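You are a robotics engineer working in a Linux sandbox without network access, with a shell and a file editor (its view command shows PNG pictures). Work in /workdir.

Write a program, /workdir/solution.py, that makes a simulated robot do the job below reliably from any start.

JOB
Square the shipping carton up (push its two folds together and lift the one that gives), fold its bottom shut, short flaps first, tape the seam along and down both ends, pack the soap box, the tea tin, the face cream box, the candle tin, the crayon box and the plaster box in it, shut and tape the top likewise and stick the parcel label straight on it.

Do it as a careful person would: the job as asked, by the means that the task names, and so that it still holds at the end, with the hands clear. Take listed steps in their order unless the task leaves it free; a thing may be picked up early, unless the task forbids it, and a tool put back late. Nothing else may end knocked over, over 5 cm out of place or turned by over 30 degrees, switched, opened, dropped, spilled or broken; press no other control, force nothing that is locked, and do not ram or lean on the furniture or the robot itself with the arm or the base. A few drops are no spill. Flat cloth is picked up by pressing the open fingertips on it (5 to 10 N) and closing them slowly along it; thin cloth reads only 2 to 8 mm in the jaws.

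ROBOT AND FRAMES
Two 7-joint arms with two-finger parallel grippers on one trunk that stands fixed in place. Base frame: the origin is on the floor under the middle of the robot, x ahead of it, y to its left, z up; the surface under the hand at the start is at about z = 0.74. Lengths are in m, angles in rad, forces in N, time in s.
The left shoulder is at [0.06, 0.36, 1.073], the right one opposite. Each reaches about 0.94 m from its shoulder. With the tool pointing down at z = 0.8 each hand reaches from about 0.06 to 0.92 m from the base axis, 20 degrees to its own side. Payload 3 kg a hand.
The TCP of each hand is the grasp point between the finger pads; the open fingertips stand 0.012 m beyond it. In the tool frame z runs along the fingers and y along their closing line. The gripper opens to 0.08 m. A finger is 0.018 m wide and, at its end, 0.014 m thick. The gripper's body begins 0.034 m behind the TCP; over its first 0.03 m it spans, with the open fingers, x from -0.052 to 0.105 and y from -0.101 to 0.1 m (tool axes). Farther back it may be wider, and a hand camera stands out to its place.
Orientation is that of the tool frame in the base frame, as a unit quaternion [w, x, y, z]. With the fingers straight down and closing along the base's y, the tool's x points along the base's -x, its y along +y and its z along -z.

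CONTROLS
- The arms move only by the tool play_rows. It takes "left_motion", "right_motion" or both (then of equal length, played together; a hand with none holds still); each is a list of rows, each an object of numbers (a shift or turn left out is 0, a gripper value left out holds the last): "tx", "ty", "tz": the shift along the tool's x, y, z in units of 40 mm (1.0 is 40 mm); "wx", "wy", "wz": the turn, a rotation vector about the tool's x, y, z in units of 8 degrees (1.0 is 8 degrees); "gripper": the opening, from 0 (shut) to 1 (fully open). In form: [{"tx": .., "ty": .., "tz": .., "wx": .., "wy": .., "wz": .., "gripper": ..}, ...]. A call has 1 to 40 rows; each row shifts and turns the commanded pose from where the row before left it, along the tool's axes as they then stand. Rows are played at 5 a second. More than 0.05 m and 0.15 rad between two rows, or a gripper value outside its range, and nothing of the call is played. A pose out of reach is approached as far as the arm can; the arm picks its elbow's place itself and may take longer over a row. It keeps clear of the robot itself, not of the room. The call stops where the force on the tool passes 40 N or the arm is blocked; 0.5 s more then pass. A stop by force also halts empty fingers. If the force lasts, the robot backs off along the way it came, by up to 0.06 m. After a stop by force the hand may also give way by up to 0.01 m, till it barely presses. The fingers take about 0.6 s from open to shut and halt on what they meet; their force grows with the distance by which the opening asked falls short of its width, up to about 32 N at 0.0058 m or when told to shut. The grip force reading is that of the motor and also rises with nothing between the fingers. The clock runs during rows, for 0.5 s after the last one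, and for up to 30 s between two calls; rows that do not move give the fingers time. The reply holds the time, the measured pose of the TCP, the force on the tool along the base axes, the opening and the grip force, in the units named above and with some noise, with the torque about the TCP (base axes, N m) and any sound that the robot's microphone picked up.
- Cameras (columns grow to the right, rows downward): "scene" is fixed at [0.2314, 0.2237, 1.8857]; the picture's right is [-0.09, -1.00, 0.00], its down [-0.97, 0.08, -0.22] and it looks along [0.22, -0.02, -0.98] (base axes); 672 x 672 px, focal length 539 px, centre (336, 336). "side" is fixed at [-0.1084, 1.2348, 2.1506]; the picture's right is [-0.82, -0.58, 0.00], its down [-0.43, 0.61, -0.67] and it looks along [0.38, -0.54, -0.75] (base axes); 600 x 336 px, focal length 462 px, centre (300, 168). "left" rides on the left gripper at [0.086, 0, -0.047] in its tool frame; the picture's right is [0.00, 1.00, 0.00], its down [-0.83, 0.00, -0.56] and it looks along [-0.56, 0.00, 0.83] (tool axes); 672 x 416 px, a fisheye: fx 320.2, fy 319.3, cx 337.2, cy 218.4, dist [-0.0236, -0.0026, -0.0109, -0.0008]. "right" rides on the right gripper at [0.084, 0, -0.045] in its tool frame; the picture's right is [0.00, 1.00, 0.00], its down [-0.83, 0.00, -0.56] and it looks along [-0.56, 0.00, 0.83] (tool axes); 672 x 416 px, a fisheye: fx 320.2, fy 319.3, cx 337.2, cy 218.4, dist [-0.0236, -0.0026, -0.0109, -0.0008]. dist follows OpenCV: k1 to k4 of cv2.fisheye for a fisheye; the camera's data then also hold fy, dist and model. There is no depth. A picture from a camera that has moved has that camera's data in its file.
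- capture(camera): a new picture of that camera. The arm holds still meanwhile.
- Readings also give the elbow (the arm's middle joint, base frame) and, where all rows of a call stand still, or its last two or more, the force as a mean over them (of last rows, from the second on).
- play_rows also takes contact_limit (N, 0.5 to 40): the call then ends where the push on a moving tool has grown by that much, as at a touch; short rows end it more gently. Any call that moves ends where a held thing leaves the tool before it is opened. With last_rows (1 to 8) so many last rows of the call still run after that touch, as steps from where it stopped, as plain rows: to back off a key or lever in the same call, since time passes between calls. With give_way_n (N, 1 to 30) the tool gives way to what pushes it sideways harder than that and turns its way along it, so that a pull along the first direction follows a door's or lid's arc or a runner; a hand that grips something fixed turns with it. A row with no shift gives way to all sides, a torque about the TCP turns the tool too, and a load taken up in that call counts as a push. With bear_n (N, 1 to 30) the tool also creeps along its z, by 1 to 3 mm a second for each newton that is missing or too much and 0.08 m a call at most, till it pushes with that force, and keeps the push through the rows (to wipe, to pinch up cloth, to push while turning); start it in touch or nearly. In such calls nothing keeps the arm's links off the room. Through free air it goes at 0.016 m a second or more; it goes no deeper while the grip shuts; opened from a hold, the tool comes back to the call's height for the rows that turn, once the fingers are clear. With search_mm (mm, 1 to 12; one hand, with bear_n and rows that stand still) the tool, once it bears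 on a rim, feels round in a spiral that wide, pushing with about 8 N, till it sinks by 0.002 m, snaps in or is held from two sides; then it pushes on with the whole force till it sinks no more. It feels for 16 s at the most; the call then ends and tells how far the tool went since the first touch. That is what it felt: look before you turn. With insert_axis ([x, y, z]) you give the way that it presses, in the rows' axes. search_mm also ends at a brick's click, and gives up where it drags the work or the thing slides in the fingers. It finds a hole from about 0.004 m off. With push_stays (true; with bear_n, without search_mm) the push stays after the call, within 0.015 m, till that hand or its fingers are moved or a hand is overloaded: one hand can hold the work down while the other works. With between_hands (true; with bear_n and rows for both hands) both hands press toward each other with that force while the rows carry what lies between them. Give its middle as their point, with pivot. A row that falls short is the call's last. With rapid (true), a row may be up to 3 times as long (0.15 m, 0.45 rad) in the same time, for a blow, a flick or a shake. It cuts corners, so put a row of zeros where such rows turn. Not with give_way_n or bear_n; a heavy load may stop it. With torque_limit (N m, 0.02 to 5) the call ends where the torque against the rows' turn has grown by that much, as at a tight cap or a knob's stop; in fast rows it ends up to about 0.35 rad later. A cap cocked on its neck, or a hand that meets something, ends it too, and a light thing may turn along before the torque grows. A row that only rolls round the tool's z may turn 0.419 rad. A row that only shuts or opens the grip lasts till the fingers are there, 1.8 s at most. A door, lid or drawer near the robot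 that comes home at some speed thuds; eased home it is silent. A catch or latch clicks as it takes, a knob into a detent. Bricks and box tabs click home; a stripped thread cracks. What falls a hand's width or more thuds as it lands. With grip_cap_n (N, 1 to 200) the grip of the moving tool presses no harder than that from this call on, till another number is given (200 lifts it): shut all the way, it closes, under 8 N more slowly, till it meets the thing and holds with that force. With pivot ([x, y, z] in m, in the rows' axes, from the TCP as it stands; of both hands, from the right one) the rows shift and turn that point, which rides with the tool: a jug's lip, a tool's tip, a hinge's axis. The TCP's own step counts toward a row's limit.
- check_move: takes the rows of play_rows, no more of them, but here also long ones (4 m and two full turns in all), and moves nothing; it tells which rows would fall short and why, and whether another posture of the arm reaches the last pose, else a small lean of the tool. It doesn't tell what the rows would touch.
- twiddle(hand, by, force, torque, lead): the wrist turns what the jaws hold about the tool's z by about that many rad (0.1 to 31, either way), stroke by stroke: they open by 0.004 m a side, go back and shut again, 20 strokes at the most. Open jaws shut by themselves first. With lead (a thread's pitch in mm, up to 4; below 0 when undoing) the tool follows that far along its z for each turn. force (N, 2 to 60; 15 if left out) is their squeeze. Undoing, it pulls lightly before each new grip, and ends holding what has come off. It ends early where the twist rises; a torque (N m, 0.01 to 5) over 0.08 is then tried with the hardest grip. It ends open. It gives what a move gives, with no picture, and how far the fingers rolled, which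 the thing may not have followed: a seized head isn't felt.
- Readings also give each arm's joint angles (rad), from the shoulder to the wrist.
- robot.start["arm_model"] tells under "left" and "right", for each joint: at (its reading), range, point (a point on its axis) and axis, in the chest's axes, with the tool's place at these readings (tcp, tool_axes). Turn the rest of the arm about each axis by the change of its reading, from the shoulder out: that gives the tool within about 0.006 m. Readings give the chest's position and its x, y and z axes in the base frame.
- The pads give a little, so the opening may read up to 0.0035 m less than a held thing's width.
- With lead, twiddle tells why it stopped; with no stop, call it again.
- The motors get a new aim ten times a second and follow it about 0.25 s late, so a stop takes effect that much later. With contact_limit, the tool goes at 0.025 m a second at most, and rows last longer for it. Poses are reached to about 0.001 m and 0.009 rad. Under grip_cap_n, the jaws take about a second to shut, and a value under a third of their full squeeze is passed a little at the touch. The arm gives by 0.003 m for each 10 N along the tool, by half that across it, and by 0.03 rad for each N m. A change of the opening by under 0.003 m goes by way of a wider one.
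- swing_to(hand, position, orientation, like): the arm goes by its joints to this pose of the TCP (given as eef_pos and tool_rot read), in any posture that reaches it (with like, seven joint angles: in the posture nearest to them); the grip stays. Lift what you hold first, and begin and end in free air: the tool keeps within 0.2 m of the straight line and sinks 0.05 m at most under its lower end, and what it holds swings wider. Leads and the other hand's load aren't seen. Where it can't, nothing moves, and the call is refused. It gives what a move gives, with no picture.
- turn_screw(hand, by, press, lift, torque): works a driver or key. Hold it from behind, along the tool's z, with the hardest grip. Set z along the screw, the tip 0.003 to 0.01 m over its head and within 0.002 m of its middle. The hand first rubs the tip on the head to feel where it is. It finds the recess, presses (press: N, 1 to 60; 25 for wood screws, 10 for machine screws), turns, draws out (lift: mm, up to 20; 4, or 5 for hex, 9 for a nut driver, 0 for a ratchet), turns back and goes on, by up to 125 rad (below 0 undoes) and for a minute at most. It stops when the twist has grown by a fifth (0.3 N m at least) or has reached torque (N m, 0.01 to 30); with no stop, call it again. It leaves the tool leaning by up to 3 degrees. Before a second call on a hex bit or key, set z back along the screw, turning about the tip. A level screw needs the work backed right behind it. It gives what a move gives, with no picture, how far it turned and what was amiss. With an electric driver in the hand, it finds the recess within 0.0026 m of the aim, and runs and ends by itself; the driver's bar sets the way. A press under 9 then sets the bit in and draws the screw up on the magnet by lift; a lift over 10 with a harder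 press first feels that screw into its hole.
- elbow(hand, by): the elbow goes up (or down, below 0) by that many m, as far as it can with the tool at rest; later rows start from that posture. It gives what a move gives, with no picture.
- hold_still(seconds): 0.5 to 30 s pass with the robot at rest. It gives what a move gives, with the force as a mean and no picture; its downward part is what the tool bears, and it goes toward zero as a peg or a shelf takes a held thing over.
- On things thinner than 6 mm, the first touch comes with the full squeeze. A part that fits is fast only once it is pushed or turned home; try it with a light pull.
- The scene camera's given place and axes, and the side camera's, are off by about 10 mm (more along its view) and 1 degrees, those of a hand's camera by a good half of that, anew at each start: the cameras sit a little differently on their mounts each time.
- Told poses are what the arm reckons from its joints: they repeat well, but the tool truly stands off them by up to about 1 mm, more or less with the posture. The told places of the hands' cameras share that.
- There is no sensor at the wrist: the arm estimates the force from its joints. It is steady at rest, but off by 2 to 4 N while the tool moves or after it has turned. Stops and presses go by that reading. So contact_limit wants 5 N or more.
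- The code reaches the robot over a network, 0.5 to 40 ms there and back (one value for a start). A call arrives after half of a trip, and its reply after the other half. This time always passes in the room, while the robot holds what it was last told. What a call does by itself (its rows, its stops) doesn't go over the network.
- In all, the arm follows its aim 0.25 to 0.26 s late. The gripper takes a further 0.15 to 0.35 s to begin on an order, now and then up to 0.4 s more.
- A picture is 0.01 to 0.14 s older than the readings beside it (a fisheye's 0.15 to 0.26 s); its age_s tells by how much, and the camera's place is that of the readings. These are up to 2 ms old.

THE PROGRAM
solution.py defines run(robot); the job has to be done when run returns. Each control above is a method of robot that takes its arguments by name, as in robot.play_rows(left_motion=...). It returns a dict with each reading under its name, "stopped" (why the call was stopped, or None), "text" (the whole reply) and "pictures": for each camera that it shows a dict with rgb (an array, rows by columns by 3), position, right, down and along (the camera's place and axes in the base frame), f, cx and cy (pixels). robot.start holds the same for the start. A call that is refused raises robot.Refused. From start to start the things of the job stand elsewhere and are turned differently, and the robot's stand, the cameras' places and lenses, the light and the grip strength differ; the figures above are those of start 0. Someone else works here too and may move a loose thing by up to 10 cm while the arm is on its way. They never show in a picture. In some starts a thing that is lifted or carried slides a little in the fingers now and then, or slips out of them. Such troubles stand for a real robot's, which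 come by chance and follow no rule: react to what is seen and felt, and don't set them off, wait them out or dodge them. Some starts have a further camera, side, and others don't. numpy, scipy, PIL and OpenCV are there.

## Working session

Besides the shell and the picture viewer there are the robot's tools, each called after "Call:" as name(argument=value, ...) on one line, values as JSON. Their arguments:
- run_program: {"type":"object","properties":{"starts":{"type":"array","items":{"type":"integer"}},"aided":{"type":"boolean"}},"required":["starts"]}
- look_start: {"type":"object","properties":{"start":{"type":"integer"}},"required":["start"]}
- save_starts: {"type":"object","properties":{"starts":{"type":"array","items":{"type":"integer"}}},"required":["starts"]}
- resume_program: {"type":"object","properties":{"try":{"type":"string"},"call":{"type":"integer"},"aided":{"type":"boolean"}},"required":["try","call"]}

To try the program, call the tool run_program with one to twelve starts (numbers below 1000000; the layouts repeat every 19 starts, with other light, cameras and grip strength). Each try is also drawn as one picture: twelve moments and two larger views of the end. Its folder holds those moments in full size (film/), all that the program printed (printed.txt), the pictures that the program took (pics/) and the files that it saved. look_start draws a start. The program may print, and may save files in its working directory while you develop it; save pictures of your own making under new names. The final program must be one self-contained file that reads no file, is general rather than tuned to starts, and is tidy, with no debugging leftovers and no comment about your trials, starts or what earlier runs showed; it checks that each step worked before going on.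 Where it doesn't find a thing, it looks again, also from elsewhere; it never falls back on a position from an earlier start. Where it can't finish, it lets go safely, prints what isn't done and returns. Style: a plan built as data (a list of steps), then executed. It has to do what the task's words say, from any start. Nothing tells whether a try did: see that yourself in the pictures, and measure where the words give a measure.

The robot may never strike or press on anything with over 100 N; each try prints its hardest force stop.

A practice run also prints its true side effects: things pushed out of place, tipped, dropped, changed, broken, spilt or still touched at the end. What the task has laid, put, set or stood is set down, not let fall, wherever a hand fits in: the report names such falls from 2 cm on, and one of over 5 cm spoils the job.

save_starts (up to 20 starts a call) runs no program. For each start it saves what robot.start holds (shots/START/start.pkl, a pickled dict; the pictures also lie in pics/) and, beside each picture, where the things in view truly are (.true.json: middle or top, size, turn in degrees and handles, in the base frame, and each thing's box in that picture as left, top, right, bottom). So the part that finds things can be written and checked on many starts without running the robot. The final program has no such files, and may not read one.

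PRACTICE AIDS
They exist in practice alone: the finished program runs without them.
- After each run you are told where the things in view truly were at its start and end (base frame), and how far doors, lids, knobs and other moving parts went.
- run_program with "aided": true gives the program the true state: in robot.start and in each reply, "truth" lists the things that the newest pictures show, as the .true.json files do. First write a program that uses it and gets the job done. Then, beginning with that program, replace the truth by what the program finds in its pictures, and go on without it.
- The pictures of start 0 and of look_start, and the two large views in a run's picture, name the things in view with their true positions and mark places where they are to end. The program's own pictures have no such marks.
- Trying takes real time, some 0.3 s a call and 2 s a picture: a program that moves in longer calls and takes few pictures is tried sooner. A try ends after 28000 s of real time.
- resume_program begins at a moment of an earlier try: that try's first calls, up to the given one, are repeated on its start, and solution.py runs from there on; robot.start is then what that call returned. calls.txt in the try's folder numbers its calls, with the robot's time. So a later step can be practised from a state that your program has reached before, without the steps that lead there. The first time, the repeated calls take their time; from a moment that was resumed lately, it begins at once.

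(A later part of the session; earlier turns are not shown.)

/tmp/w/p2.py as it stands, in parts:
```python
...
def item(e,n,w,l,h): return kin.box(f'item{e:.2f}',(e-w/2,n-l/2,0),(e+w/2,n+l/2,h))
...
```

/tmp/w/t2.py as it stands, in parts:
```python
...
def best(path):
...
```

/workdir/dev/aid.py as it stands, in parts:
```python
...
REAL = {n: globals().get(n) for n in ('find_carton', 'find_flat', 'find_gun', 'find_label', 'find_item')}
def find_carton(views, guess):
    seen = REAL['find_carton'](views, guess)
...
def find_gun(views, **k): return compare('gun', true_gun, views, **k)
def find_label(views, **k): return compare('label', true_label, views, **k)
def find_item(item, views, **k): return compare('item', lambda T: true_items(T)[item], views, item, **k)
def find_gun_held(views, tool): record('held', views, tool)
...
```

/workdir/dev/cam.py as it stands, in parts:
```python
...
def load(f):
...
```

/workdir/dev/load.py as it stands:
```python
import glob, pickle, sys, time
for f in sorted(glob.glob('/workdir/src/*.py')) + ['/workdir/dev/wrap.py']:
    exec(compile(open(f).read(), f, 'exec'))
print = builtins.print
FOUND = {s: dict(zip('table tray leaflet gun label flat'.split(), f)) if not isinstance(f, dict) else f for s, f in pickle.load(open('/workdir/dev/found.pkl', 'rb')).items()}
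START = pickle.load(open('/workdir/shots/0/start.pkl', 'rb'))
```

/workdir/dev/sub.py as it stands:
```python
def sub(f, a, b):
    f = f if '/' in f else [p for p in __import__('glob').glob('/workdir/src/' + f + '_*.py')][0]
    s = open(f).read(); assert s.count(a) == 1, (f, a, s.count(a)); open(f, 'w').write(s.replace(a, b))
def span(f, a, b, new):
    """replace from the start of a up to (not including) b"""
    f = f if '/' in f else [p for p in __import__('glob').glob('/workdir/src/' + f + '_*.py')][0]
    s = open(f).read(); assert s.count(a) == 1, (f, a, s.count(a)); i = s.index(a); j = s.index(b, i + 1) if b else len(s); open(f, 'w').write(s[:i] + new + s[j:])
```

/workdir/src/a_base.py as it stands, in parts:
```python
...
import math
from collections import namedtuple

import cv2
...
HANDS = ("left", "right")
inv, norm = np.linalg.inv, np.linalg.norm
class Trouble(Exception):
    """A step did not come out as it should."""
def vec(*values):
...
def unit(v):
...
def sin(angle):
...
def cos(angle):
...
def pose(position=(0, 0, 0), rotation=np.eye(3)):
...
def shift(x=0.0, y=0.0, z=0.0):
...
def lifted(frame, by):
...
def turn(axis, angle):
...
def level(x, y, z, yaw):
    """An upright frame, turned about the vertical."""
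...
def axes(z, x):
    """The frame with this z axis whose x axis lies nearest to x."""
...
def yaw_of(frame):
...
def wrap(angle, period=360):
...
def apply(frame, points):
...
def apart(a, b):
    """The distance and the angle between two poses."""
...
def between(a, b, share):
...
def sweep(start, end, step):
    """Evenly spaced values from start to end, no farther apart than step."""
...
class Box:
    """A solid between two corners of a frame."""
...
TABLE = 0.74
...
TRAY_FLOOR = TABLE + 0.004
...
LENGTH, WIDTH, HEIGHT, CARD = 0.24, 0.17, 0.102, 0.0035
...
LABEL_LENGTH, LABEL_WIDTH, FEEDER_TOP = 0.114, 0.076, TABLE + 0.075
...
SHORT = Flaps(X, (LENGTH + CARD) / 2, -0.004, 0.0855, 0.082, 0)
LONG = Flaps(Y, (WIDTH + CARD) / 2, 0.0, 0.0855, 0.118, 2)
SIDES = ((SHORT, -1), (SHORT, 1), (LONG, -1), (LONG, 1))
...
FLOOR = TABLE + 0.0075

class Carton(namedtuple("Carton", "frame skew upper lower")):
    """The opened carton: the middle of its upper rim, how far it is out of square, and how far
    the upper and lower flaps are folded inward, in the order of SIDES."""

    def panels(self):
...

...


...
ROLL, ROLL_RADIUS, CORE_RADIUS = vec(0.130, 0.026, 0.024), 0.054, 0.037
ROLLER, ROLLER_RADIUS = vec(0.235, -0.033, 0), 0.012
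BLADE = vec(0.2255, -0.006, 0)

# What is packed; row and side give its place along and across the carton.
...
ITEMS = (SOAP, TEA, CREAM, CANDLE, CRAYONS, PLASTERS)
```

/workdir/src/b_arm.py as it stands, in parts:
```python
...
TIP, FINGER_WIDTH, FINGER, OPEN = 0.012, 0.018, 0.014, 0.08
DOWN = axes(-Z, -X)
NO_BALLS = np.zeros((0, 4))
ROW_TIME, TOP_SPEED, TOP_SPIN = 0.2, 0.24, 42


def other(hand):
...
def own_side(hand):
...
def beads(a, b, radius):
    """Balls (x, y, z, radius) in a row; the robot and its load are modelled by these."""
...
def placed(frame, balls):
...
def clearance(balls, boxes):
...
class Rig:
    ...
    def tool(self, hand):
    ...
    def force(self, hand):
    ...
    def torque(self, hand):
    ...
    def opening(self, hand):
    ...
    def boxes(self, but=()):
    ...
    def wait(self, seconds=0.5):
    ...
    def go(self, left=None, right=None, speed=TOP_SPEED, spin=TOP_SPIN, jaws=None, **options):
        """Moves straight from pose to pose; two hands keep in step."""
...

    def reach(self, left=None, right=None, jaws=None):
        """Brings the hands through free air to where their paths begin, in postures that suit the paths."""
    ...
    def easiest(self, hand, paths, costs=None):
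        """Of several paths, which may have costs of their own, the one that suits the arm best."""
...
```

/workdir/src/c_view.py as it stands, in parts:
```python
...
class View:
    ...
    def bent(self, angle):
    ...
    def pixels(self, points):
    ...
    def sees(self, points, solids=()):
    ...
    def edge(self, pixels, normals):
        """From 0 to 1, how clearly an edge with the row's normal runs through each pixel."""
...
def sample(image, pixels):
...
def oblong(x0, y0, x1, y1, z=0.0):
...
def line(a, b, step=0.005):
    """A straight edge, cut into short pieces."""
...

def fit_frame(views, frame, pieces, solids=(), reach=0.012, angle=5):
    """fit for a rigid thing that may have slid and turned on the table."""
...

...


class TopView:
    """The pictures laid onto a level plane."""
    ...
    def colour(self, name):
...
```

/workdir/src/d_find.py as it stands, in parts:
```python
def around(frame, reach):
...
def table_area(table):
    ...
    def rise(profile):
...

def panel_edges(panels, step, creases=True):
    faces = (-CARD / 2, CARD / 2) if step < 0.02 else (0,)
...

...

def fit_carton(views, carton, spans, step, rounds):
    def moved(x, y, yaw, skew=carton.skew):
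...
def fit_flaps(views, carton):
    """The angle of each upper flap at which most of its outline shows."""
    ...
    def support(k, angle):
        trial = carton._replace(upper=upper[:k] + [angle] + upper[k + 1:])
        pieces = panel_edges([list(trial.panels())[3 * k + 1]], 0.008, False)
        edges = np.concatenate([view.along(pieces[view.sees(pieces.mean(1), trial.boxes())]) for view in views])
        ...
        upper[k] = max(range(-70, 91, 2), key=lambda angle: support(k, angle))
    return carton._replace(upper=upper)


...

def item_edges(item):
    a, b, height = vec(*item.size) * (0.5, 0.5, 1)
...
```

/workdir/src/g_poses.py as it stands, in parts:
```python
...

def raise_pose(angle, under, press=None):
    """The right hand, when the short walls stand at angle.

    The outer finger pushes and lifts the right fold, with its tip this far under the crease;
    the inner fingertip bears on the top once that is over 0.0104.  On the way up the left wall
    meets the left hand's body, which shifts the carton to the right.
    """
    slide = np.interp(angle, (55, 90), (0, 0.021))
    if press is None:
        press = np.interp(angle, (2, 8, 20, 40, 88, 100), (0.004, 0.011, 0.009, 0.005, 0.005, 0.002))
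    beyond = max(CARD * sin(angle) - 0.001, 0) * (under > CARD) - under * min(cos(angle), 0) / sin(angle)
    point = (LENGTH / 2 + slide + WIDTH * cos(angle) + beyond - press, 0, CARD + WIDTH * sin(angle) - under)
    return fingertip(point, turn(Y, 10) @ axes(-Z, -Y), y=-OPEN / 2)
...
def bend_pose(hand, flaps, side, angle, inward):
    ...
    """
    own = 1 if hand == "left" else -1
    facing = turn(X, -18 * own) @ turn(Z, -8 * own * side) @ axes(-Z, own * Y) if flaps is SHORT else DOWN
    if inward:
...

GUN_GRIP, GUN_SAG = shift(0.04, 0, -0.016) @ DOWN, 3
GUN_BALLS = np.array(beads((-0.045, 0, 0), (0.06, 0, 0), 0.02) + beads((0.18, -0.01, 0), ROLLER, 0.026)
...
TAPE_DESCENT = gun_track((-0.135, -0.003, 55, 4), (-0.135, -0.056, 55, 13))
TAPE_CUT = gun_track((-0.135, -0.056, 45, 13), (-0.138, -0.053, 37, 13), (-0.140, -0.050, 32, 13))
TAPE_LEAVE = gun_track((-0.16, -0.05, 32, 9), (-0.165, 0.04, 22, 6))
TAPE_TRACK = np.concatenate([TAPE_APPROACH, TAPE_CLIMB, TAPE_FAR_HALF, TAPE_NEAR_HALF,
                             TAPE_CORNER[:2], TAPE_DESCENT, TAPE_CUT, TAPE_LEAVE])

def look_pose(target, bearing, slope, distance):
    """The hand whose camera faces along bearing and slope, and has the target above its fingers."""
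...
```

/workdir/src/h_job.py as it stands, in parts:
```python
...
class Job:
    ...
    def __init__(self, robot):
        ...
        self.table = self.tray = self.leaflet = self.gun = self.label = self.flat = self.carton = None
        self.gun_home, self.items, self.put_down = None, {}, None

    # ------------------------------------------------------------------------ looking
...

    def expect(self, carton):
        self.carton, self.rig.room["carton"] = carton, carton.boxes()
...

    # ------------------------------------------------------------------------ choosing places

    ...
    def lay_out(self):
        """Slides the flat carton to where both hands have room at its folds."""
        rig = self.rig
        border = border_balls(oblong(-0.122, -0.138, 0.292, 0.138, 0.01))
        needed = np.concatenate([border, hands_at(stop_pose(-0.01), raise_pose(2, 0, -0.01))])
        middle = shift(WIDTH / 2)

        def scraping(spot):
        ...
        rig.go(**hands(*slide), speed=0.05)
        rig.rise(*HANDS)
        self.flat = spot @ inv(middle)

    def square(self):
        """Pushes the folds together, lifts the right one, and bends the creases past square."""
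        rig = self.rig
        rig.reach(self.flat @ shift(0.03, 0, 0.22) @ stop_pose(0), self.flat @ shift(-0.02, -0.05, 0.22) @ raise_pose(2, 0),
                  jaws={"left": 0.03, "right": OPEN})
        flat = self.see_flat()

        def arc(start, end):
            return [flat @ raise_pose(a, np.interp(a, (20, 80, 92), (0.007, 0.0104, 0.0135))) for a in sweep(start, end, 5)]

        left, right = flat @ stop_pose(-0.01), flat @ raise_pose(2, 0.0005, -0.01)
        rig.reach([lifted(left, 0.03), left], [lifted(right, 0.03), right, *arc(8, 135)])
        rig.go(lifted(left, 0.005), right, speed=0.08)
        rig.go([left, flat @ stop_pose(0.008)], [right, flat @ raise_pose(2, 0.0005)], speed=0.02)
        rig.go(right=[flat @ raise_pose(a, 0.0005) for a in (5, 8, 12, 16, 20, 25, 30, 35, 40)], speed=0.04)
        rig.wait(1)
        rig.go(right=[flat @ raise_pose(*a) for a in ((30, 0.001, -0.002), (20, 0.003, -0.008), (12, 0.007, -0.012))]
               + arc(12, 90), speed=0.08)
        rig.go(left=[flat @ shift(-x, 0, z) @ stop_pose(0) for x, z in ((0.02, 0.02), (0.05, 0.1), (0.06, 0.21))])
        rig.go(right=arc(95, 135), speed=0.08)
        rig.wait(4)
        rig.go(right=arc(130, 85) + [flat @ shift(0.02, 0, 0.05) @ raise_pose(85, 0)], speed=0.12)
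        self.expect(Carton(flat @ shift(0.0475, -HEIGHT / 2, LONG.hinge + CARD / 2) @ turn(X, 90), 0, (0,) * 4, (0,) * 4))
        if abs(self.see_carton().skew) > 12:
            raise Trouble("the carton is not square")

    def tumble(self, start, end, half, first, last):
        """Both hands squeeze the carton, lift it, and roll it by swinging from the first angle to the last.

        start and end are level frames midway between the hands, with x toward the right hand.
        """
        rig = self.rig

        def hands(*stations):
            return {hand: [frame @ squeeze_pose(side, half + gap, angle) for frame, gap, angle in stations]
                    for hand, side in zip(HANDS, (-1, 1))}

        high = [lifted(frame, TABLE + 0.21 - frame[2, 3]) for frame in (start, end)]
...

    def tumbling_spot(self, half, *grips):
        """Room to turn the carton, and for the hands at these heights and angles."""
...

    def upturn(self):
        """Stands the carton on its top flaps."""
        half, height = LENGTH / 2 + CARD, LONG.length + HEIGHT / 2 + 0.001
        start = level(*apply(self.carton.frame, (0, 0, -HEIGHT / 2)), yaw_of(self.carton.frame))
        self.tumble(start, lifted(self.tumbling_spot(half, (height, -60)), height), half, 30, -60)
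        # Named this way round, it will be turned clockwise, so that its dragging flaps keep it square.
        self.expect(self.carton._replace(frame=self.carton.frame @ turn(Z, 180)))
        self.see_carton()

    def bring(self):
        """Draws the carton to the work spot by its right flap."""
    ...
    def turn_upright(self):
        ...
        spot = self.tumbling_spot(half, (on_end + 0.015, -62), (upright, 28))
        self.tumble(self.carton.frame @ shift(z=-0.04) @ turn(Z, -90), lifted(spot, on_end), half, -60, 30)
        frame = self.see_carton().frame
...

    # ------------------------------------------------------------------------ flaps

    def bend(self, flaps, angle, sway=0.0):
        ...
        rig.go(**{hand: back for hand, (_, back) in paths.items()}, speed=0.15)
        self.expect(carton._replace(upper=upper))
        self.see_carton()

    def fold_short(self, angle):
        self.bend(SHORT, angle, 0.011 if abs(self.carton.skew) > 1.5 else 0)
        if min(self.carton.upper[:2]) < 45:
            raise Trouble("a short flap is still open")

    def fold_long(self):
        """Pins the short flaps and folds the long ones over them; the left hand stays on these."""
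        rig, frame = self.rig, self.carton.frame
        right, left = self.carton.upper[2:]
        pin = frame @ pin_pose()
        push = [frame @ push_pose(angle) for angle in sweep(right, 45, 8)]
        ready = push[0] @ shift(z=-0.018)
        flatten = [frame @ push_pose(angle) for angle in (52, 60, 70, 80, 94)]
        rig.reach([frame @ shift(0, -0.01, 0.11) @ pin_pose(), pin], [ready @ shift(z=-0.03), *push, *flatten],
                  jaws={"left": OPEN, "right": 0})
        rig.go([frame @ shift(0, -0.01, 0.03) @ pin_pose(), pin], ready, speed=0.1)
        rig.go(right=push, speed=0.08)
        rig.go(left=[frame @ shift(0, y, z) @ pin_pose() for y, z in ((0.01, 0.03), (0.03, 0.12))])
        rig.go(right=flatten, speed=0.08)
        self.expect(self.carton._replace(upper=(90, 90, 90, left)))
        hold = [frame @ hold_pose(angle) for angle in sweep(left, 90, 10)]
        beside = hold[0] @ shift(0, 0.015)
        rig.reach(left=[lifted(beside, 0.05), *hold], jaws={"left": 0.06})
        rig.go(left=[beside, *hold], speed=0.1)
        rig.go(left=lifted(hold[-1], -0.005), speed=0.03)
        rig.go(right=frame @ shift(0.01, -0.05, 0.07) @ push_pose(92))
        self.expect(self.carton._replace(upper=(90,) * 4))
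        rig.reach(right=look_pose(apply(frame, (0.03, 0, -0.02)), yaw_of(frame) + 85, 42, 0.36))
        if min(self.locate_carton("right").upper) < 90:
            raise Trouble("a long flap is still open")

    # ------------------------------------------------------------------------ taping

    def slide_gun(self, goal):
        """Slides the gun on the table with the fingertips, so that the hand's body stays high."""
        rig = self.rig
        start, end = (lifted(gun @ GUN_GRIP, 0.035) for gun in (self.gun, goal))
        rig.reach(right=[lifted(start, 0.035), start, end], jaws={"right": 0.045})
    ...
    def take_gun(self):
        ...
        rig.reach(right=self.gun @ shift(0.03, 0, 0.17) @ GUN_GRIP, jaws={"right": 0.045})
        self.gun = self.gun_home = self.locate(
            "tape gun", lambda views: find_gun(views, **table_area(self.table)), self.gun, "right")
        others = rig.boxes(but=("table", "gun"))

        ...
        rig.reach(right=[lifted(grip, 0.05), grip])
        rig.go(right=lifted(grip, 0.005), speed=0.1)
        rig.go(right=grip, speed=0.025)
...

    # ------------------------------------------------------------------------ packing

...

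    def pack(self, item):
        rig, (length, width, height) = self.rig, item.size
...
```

View /workdir/pics/m.png

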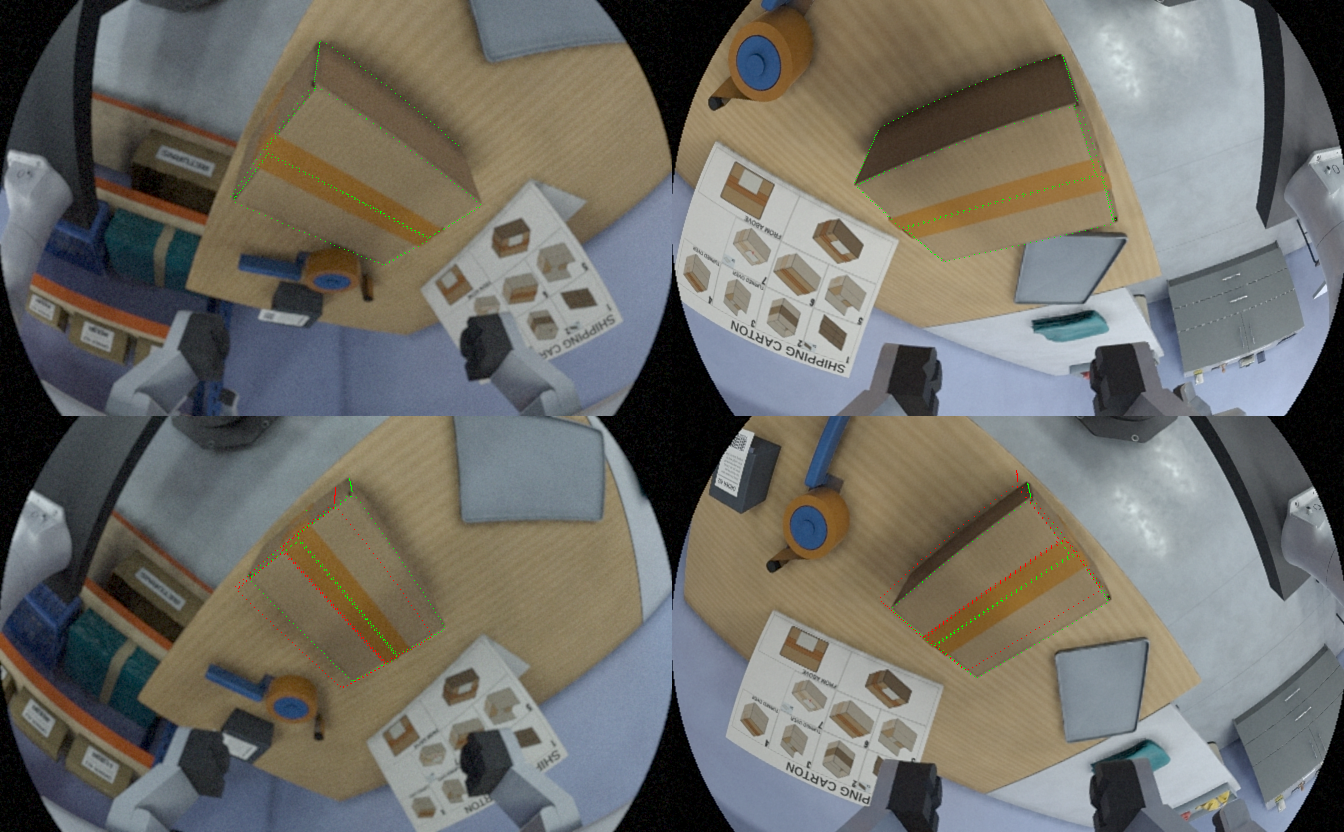

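```bash
cd /workdir; cp -r src bak/src_0510; cat > /tmp/ed.py <<'E'
exec(open('/workdir/dev/sub.py').read())
sub('a','from collections import namedtuple\n','from collections import Counter, namedtuple\nfrom contextlib import suppress\n')
sub('a','''class Carton(namedtuple("Carton", "frame skew upper lower")):
    """The opened carton: the middle of its upper rim, how far it is out of square, and how far
    the upper and lower flaps are folded inward, in the order of SIDES."""
''','''class Carton(namedtuple("Carton", "frame skew upper lower taped", defaults=[(0,) * 4, (0,) * 4, False])):
    """The opened carton: the middle of its upper rim, how far it is out of square, how far the upper
    and lower flaps are folded inward (in the order of SIDES), and whether the upper seam is taped."""

    @classmethod
    def lying(cls, flat, angle):
        """The flat carton, once its short walls are raised to this angle."""
        middle = shift(LONG.hinge * cos(angle), -HEIGHT / 2, CARD / 2 + LONG.hinge * sin(angle))
        return cls(flat @ middle @ turn(X, 90), 90 - angle)
''')
sub('a','''ROLLER, ROLLER_RADIUS = vec(0.235, -0.033, 0), 0.012
BLADE = vec(0.2255, -0.006, 0)
''','''ROLLER = vec(0.235, -0.033, 0)
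''')
sub('b','''    def reach(self, left=None''','''    def bear(self, hand, onto, force):
        """Lowers the hand onto a level face, till it presses with about this force."""
        self.go(**{hand: lifted(onto, 0.004)}, speed=0.08)
        wanted = self.force(hand)[2] + force
        self.go(**{hand: lifted(onto, -0.002)}, speed=0.018)
        for _ in range(3):
            missing = wanted - self.force(hand)[2]
            if missing > 2:
                self.rise(hand, by=-min(GIVE * missing, 0.004), speed=0.012)

    def reach(self, left=None''')
sub('b','ROW_TIME, TOP_SPEED, TOP_SPIN = 0.2, 0.24, 42\n','ROW_TIME, TOP_SPEED, TOP_SPIN = 0.2, 0.24, 42\nGIVE = 0.00035  # how far an arm yields to each newton\n')

span('d','def panel_edges(','def fit_carton(','''def flap_edges(panel, step, crease, end):
    """A flap's two sides and, if asked for, its crease and its free end."""
    frame, half, length = panel
    faces = [oblong(-half, 0, half, length, z) for z in ((-CARD / 2, CARD / 2) if step < 0.02 else (0,))]
    return np.concatenate([apply(frame @ turn(X, 90), line(corners[k - 1], corners[k], step))
                           for corners in faces for k, shows in enumerate((True, crease, True, end)) if shows])


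def carton_edges(carton, step):
    """The flaps' outlines and the walls' corners; a crease shows only once it is bent."""
    panels = list(carton.panels())
    flaps = zip(panels[1::3] + panels[2::3], [*carton.upper, *carton.lower], [carton.taped] * 4 + [False] * 4)
    return np.concatenate([flap_edges(panel, step, abs(angle) > 15, not taped) for panel, angle, taped in flaps]
                          + [apply(frame, line((x, 0, 0), (x, 0, length), step))
                             for frame, half, length in panels[::3] for x in (-half, half)])


''')
sub('d','pieces = panel_edges([list(trial.panels())[3 * k + 1]], 0.008, False)','pieces = flap_edges(list(trial.panels())[3 * k + 1], 0.008, False, angle < 88 or not carton.taped)')
sub('d','    return carton._replace(upper=upper)\n','    return carton._replace(upper=upper, taped=False)\n')
span('d','def find_carton(','def item_edges(','''def search_carton(views, guess):
    """The carton within 0.12 m of the guess, and how well it fits."""
    offsets = itertools.product(sweep(-0.1, 0.1, 0.05), repeat=2)
    rough = [fit_carton(views, guess._replace(frame=shift(*by) @ guess.frame), (0.03, 0.03, 12), 0.025, (1,))
             for by in offsets]
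    carton, _ = max((fit_carton(views, start, (0.012, 0.012, 4, 8), 0.012, (1, 0.4))
                     for start, _ in sorted(rough, key=quality_of)[-3:]), key=quality_of)
    if carton.frame[2, 2] > 0.5:
        carton = fit_flaps(views, carton)
    return fit_carton(views, carton, (0.004, 0.004, 1.5, 2), 0.008, (1, 0.35, 0.12))


def find_carton(views, *guesses):
    return max((None, 0.33), *(search_carton(views, guess) for guess in guesses), key=quality_of)[0]


def tape_contrast(views, carton, x, z, outward):
    """How much yellower a spot of the carton's middle line is, on both sides of it, than the card."""
    points = apply(carton.frame, [(x, y, z) for y in (-0.006, 0.006, -0.065, -0.055, 0.055, 0.065)])
    facing = {view: unit(view.eye - points[0]) @ carton.frame[:3, :3] @ outward * view.sees(points).all()
              for view in views}
    view = max(views, key=facing.get)
    yellow = sample(cv2.blur(view.light[..., 0] - view.light[..., 2], (3, 3)), view.pixels(points))
    return min(yellow[:2]) - np.median(yellow[2:])


def untaped(views, carton):
    """The names of the parts of the upper seam where no tape is seen."""
    end = LENGTH / 2 + CARD
    parts = {"seam": [(x, CARD / 2, Z) for x in sweep(-0.11, 0.11, 0.02)],
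             "near end": [(-end, z, -X) for z in sweep(-0.01, -0.026, 0.004)],
             "far end": [(end, z, X) for z in sweep(-0.01, -0.026, 0.004)]}
    return [name for name, spots in parts.items()
            if sum(tape_contrast(views, carton, *spot) < 0.15 for spot in spots) > 1]


def handle_share(view):
    """How much of the picture the held gun's blue or shaded handle fills; less, once it has slid."""
    shaded = cv2.blur(view.light, (5, 5)).max(-1) < math.log(20)
    return np.maximum(view.masks["blue"], shaded)[:, 80:-80].mean()


''')
span('d','def find_item(',None,'''def fit_item(item, views, place, reach=0.01):
    corner = vec(*item.size[:2], 0) * (0.4 if item.round else 0.5)
    return fit_frame(views, place, item_edges(item), [Box(pose(), -corner, corner + item.size[2] * Z)], reach, 10)


def find_item(item, views, **area):
    """The middle of the item's foot: the patch of its colour that its edges fit best."""
    length, width, height = item.size
    top = TopView(views, TRAY_FLOOR + height / 2, cell=0.002, **area)
    mask = cv2.morphologyEx(np.uint8(top.colour(item.colour) > 0.5), cv2.MORPH_CLOSE, np.ones((3, 3)))
    fits = [(None, 0.4)]
    for contour in cv2.findContours(mask, cv2.RETR_EXTERNAL, cv2.CHAIN_APPROX_SIMPLE)[0]:
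        hull = cv2.moments(cv2.convexHull(contour))
        if 0.45 < hull["m00"] * top.cell ** 2 / (length * width) < 3.5:
            x, y = area["low"] + vec(hull["m10"], hull["m01"]) / hull["m00"] * top.cell
            for yaw in [0] if item.round else range(0, 90 if length == width else 180, 18):
                fits.append(fit_item(item, views, level(x, y, TRAY_FLOOR, yaw)))
    return max(fits, key=quality_of)[0]


def share_inside(item, views, carton):
    """How much of the item's colour shows inside the carton, as a share of the item's top."""
    top = TopView(views, FLOOR + item.size[2], cell=0.002, **around(carton.frame, 0.16))
    inside = (np.abs(apply(inv(carton.frame), top.points)[..., :2]) < (LENGTH / 2, WIDTH / 2)).all(-1)
    return top.colour(item.colour)[inside].sum() * top.cell ** 2 / (item.size[0] * item.size[1])
''')
sub('c','def fit_frame(','''def quality_of(fitted):
    return fitted[1]


def fit_frame(''')

sub('g','''def raise_pose(angle, under, press=None):
    """The right hand, when the short walls stand at angle.

    The outer finger pushes and lifts the right fold, with its tip this far under the crease;
    the inner fingertip bears on the top once that is over 0.0104.  On the way up the left wall
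    meets the left hand's body, which shifts the carton to the right.
    """
    slide = np.interp(angle, (55, 90), (0, 0.021))
''','''def drift(angle):
    """How far the left hand's body has shifted the carton, once the left wall has risen against it."""
    return np.interp(angle, (55, 90), (0, 0.021))


def raise_pose(angle, under=None, press=None):
    """The right hand, when the short walls stand at angle.

    The outer finger pushes and lifts the right fold, with its tip this far under the crease;
    the inner fingertip bears on the top once that is over 0.0104.
    """
    if under is None:
        under = np.interp(angle, (20, 80, 92), (0.007, 0.0104, 0.0135))
''')
sub('g','LENGTH / 2 + slide + WIDTH','LENGTH / 2 + drift(angle) + WIDTH')
sub('g','    own = 1 if hand == "left" else -1\n','    own = own_side(hand)\n')
sub('g','shift(0.04, 0, -0.016) @ DOWN','shift(0.04, 0, -0.015) @ DOWN')
sub('g','''TAPE_CUT = gun_track((-0.135, -0.056, 45, 13), (-0.138, -0.053, 37, 13), (-0.140, -0.050, 32, 13))
''','''TAPE_CUT = gun_track((-0.135, -0.056, 45, 13), (-0.138, -0.053, 37, 13), (-0.140, -0.050, 32, 13))
TAPE_CUT_HARDER = gun_track((-0.137, -0.050, 27, 15), (-0.133, -0.054, 22, 15), (-0.128, -0.060, 22, 15))
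''')
sub('g','''def look_pose(''','''LABEL_PINCH = shift(-0.042, 0, 0.003) @ turn(Y, 50) @ shift(-0.013) @ axes(X, Y)
LABEL_PLACE = shift(0, -0.043, CARD / 2)


def look_pose(''')

# ---- job
sub('h','''        self.gun_home, self.items, self.put_down = None, {}, None
''','''        self.gun_home = self.handle = self.pinch = None
        self.items, self.taken = {}, set()
        self.otherwise = []  # other ways in which the carton may stand
        self.put_down = {}  # for each hand that holds something, how to put that down
        self.strips, self.flaws = Counter(), []
''')
span('h','    def expect(self','    # ------------------------------------------------------------------------ choosing','''    def expect(self, carton, *otherwise):
        self.carton, self.otherwise, self.rig.room["carton"] = carton, otherwise, carton.boxes()

    def watch(self, hand, distance=0.36):
        return look_pose(apply(self.carton.frame, (0, 0, -0.03)), -60 * own_side(hand), 45, distance)

    def locate_carton(self, *hands):
        guesses = [self.carton, *self.otherwise]
        self.expect(self.locate("carton", lambda views: find_carton(views, *guesses), self.carton.frame, *hands))
        return self.carton

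    def see_carton(self):
        self.rig.reach(*map(self.watch, HANDS))
        return self.locate_carton(*HANDS)

    def see_flaps_again(self):
        """Looks at the carton, whose flaps may have sprung back."""
        sprung = self.carton._replace(upper=np.minimum(self.carton.upper, (70, 70, 50, 50)), taped=False)
        self.expect(self.carton, sprung, *self.otherwise[-4:])
        return self.see_carton()

    # ------------------------------------------------------------------------ after a trouble

    def lift_clear(self, *hands):
        rig = self.rig
        rig.go(**{hand: lifted(rig.aim[hand], np.clip(TABLE + 0.33 - rig.aim[hand][2, 3], 0, 0.2))
                  for hand in hands}, speed=0.08)

    def let_go(self, *hands):
        """Puts down what these hands hold, opens them and lifts them clear."""
        rig = self.rig
        for hand in hands:
            if hand in self.put_down:
                self.put_down[hand]()
                self.release(hand, rig.opening(hand) + 0.014)
            elif rig.opening(hand) < 0.06:
                rig.jaws(hand, rig.opening(hand) + 0.01)
        self.lift_clear(*hands)

    def release(self, hand, opening):
        self.rig.jaws(hand, opening)
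        self.rig.load[hand] = NO_BALLS
        del self.put_down[hand]

    def recover(self, keeps):
        """Frees the hands, but for one that keeps its hold, and looks how the carton stands."""
        self.let_go(*(hand for hand in HANDS if hand != keeps))
        if self.carton and not keeps:
            self.see_flaps_again()

''')
span('h','        rig.rise(*HANDS)\n','    def tumbling_spot','''        rig.rise(*HANDS)
        self.flat = spot @ inv(middle)
        rig.reach(self.flat @ shift(0.03, 0, 0.22) @ stop_pose(0),
                  self.flat @ shift(-0.02, -0.05, 0.22) @ raise_pose(2, 0), jaws={"left": 0.03, "right": OPEN})
        if apart(self.see_flat() @ middle, spot)[0] > 0.02:
            raise Trouble("the flat carton has not followed the hands")

    def square(self):
        """Pushes the folds together, lifts the right one, and bends the creases past square."""
        rig, flat, angle = self.rig, self.flat, 12

        def arc(start, end):
            return [flat @ raise_pose(a) for a in sweep(start, end, 5)]

        if self.carton is None:
            left, right = flat @ stop_pose(-0.01), flat @ raise_pose(2, 0.0005, -0.01)
        elif abs(self.carton.skew) > 12:
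            angle = 90 - self.carton.skew
            flat = self.carton.frame @ inv(Carton.lying(shift(drift(angle)), angle).frame)
            flat[2, 3] = TABLE
            left, right = flat @ stop_pose(-0.01), flat @ raise_pose(angle, press=-0.012)
        else:
            return
        rig.room["carton"] = []
        rig.reach([lifted(left, 0.17 if self.carton else 0.03), left], [lifted(right, 0.03), right, *arc(angle, 135)],
                  jaws={"left": 0.03, "right": OPEN})
        rig.go(lifted(left, 0.012), lifted(right, 0.006), speed=0.08)
        rig.go([left, flat @ stop_pose(0.008)], [right, right if self.carton else flat @ raise_pose(2, 0.0005)],
               speed=0.02)
        if self.carton is None:
            rig.go(right=[flat @ raise_pose(a, 0.0005) for a in (5, 8, 12, 16, 20, 25, 30, 35, 40)], speed=0.04)
            rig.wait(1)
            rig.go(right=[flat @ raise_pose(*at) for at in ((30, 0.001, -0.002), (20, 0.003, -0.008),
                                                            (12, 0.007, -0.012))], speed=0.08)
        self.expect(Carton.lying(flat @ shift(0.045), 88), *(Carton.lying(flat, a) for a in (68, 48, 28, 4)))
        rig.go(right=arc(angle, 90), speed=0.08)
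        rig.go(left=[flat @ shift(-x, 0, z) @ stop_pose(0) for x, z in ((0.02, 0.02), (0.05, 0.1), (0.06, 0.21))])
        rig.go(right=arc(95, 135), speed=0.08)
        rig.wait(4)
        rig.go(right=arc(130, 85) + [flat @ shift(0.02, 0, 0.05) @ raise_pose(85, 0)], speed=0.12)
        if abs(self.see_carton().skew) > 12:
            raise Trouble("the carton is not square")

    def tumble(self, start, end, half, first, last, rename=lambda carton: carton):
        """Both hands squeeze the carton, lift it, and roll it by swinging from the first angle to the last.

        start and end are level frames midway between the hands, with x toward the right hand.
        """
        rig, before = self.rig, self.carton
        after = rename(before._replace(frame=end @ turn(X, last - first) @ inv(start) @ before.frame))
        high = [lifted(frame, TABLE + 0.21 - frame[2, 3]) for frame in (start, end)]
        carry = [(between(*high, share), -SQUEEZE, first + (last - first) * share) for share in sweep(0, 1, 1 / 12)]

        def hands(*stations):
            return {hand: [frame @ squeeze_pose(side, half + gap, angle) for frame, gap, angle in stations]
                    for hand, side in zip(HANDS, (-1, 1))}

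        def squeeze():
            return (rig.force("right") - rig.force("left")) @ start[:3, 0] / 2

        def set_down(frame, angle, *by_way_of):
            rig.go(**hands(*by_way_of, (lifted(frame, 0.02), -SQUEEZE, angle)), speed=0.2)
            rig.go(**hands((frame, -SQUEEZE, angle), (frame, 0.006, angle)), speed=0.04)
            rig.go(**hands((lifted(frame, 0.01), 0.025, angle), (lifted(frame, 0.07), 0.06, angle)))

        def carry_on():
            done = np.argmin([apart(rig.aim["left"], tool)[1] for tool in hands(*carry)["left"]])
            set_down(*((end, last, *carry[done:]) if done else (start, first)))

        rig.reach(**hands((lifted(start, 0.04), 0.04, first), (start, 0, first), *carry, (end, 0.02, last)),
                  jaws=dict.fromkeys(HANDS, 0.03))
        rig.go(**hands((start, 0.012, first)), speed=0.15)
        idle = squeeze()
        rig.go(**hands((start, -SQUEEZE, first)), speed=0.03)
        if squeeze() - idle < 6:
            raise Trouble("the carton is not between the hands")
        self.expect(after, before)
        self.put_down["left"] = carry_on
        set_down(end, last, *carry)
        del self.put_down["left"]
        if apart(self.see_carton().frame, after.frame)[1] > 45:
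            raise Trouble("the carton has not turned over")

''')
span('h','    def upturn(','    def bring(','''    def upturn(self):
        """Stands the carton on its top flaps."""
        frame, half, height = self.carton.frame, LENGTH / 2 + CARD, LONG.length + HEIGHT / 2 + 0.001
        if frame[2, 2] < 0.5:
            # Named the other way round, it will be turned clockwise, so that its dragging flaps keep it square.
            self.tumble(level(*apply(frame, (0, 0, -HEIGHT / 2)), yaw_of(frame)),
                        lifted(self.tumbling_spot(half, (height, -60)), height), half, 30, -60,
                        lambda carton: carton._replace(frame=carton.frame @ turn(Z, 180)))

''')
span('h','        self.tumble(self.carton.frame @ shift(z=-0.04)','    # ------------------------------------------------------------------------ flaps','''        if self.carton.taped and self.carton.frame[2, 2] > 0.5:
            self.tumble(self.carton.frame @ shift(z=-0.04) @ turn(Z, -90), lifted(spot, on_end), half, -60, 30)
        if self.carton.taped:
            frame = self.carton.frame
            self.tumble(level(*apply(frame, (0.015, 0, -upright)), yaw_of(frame @ turn(Z, -90))),
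                        lifted(spot, upright + CARD), half, -62, 28,
                        lambda carton: Carton(carton.frame @ shift(z=-HEIGHT) @ turn(Y, 180), 0, lower=(90,) * 4))

''')
sub('h','''        rig = self.rig
        border = border_balls(oblong(-0.122''','''        rig = self.rig
        if self.carton and self.carton.skew < 75:
            return
        self.carton, rig.room["carton"] = None, []
        border = border_balls(oblong(-0.122''')
span('h','        self.expect(carton._replace(upper=upper))\n','    # ------------------------------------------------------------------------ taping','''        self.expect(carton._replace(upper=upper))
        return self.see_carton().upper[flaps.first:flaps.first + 2]

    def spread(self, flaps):
        if max(self.bend(flaps, -92)) > -30:
            raise Trouble("a flap is still in the way")

    def gather(self, flaps, angle):
        if min(self.bend(flaps, angle)) < angle - 40:
            raise Trouble("a flap still stands out")

    def fold_short(self, angle):
        if min(self.bend(SHORT, angle, 0.011 if abs(self.carton.skew) > 1.5 else 0)) < 45:
            raise Trouble("a short flap is still open")

    def fold_long(self):
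        """Pins the short flaps and folds the long ones over them; the left hand stays on these."""
        rig, frame = self.rig, self.carton.frame
        right, left = self.carton.upper[2:]
        push = [frame @ push_pose(angle) for angle in sweep(right, max(right, 45), 8)]
        ready = push[0] @ shift(z=-0.018)
        flatten = [frame @ push_pose(angle) for angle in (52, 60, 70, 80, 94) if angle > right]
        work = [ready @ shift(z=-0.03), *push, *flatten]
        if max(right, left) < 35:
            over, near, pin, *away = (frame @ shift(0, y, z) @ pin_pose()
                                      for y, z in ((-0.01, 0.11), (-0.01, 0.03), (0, 0), (0.01, 0.03), (0.03, 0.12)))
            rig.reach([over, pin, *away], work, jaws={"left": OPEN, "right": 0})
            rig.go([near, pin], ready, speed=0.1)
            rig.go(right=push, speed=0.08)
            rig.go(left=away)
        else:
            rig.reach(right=work, jaws={"right": 0})
            rig.go(right=push, speed=0.04)
        rig.go(right=flatten, speed=0.08)
        self.expect(self.carton._replace(upper=(90, 90, 90, left)))
        hold = [frame @ hold_pose(angle) for angle in sweep(min(left, 70), 90, 10)]
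        beside = hold[0] @ shift(0, 0.015)
        rig.reach(left=[lifted(beside, 0.05), *hold], jaws={"left": 0.06})
        rig.go(left=[beside, *hold[:-1]], speed=0.1)
        rig.bear("left", hold[-1], 12)
        rig.go(right=frame @ shift(0.01, -0.05, 0.07) @ push_pose(92))
        self.expect(self.carton._replace(upper=(90,) * 4))

    def see_seam(self):
        frame = self.carton.frame
        self.rig.reach(right=look_pose(apply(frame, (0.03, 0, -0.02)), yaw_of(frame) + 85, 42, 0.36))
        if min(self.locate_carton("right").upper) < 90:
            raise Trouble("a long flap is still open")

''')
sub('h','''        self.gun = self.gun_home = self.locate(
            "tape gun", lambda views: find_gun(views, **table_area(self.table)), self.gun, "right")
''','''        self.gun = self.locate("tape gun", lambda views: find_gun(views, **table_area(self.table)), self.gun, "right")
        if self.gun_home is None:
            self.gun_home = self.gun
        rig.room["gun"] = gun_boxes(self.gun)
''')
span('h','        rig.go(right=lifted(grip, 0.005), speed=0.1)','    # ------------------------------------------------------------------------ packing','''        rig.go(right=grip, contact_limit=10)
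        if apart(rig.tool("right"), grip)[0] > 0.005:
            raise Trouble("the hand does not get round the tape gun")
        if rig.jaws("right", 0) > 0.026:
            rig.rise("right", by=0.002, jaws={"right": 0.04})
            rig.jaws("right", 0)
        if not 0.017 < rig.opening("right") < 0.026:
            raise Trouble("the tape gun is not in the hand")
        self.handle = handle_share(*self.eyes.snap("right"))
        rig.room["gun"], rig.load["right"] = [], placed(inv(GUN_GRIP), GUN_BALLS)
        self.put_down["right"] = self.lower_gun
        rig.rise("right", by=0.09)

    def lower_gun(self):
        """Lays the gun where it was taken from, by feel, since it may have slid in the fingers."""
        rig, grip = self.rig, self.gun @ GUN_GRIP
        if rig.opening("right") > 0.01:
            rig.reach(right=[lifted(grip, 0.075), grip])
            rig.go(right=lifted(grip, 0.001), contact_limit=16)
        rig.room["gun"] = gun_boxes(self.gun)

    def start_tape(self):
        """Presses the tape's end on the far wall and rolls up over the edge."""
        rig, frame = self.rig, self.carton.frame
        rig.reach(right=frame @ TAPE_TRACK)
        if handle_share(*self.eyes.snap("right")) < 0.88 * self.handle:
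            raise Trouble("the tape gun has slid in the hand")
        rig.go(right=frame @ TAPE_APPROACH, speed=0.1)
        rig.heard.clear()
        rig.go(right=frame @ TAPE_CLIMB, speed=0.04, spin=25)
        if "rip" not in rig.heard:
            rig.rise("right", by=0.04)
            raise Trouble("the tape has not stuck to the carton")

    def run_tape(self):
        """Runs the gun along the seam and down the near end, and cuts the tape there.

        The tape ties the gun to the carton, so a stop on the way does not end the run.
        """
        rig, frame = self.rig, self.carton.frame
        brace = frame @ brace_pose()

        def roll(track, **options):
            with suppress(Trouble):
                rig.go(right=frame @ track, **options)

        roll(TAPE_FAR_HALF, speed=0.07)
        with suppress(Trouble):
            rig.rise("left", by=0.03, speed=0.1)
            rig.reach(left=[lifted(brace, 0.03), brace], jaws={"left": OPEN})
            rig.bear("left", brace, 15)
        roll(TAPE_NEAR_HALF, speed=0.15)
        for beyond in TAPE_CORNER:
            roll(beyond, speed=0.04)
            if rig.torque("right") @ frame[:3, 1] > -0.5:
                break
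        rig.heard.clear()
        roll(TAPE_DESCENT, speed=0.04, spin=18)
        for cut in (TAPE_CUT, *TAPE_CUT_HARDER):
            roll(cut, speed=0.06, spin=18)
            if "snap" in rig.heard:
                break
        roll(TAPE_LEAVE, speed=0.15)
        with suppress(Trouble):
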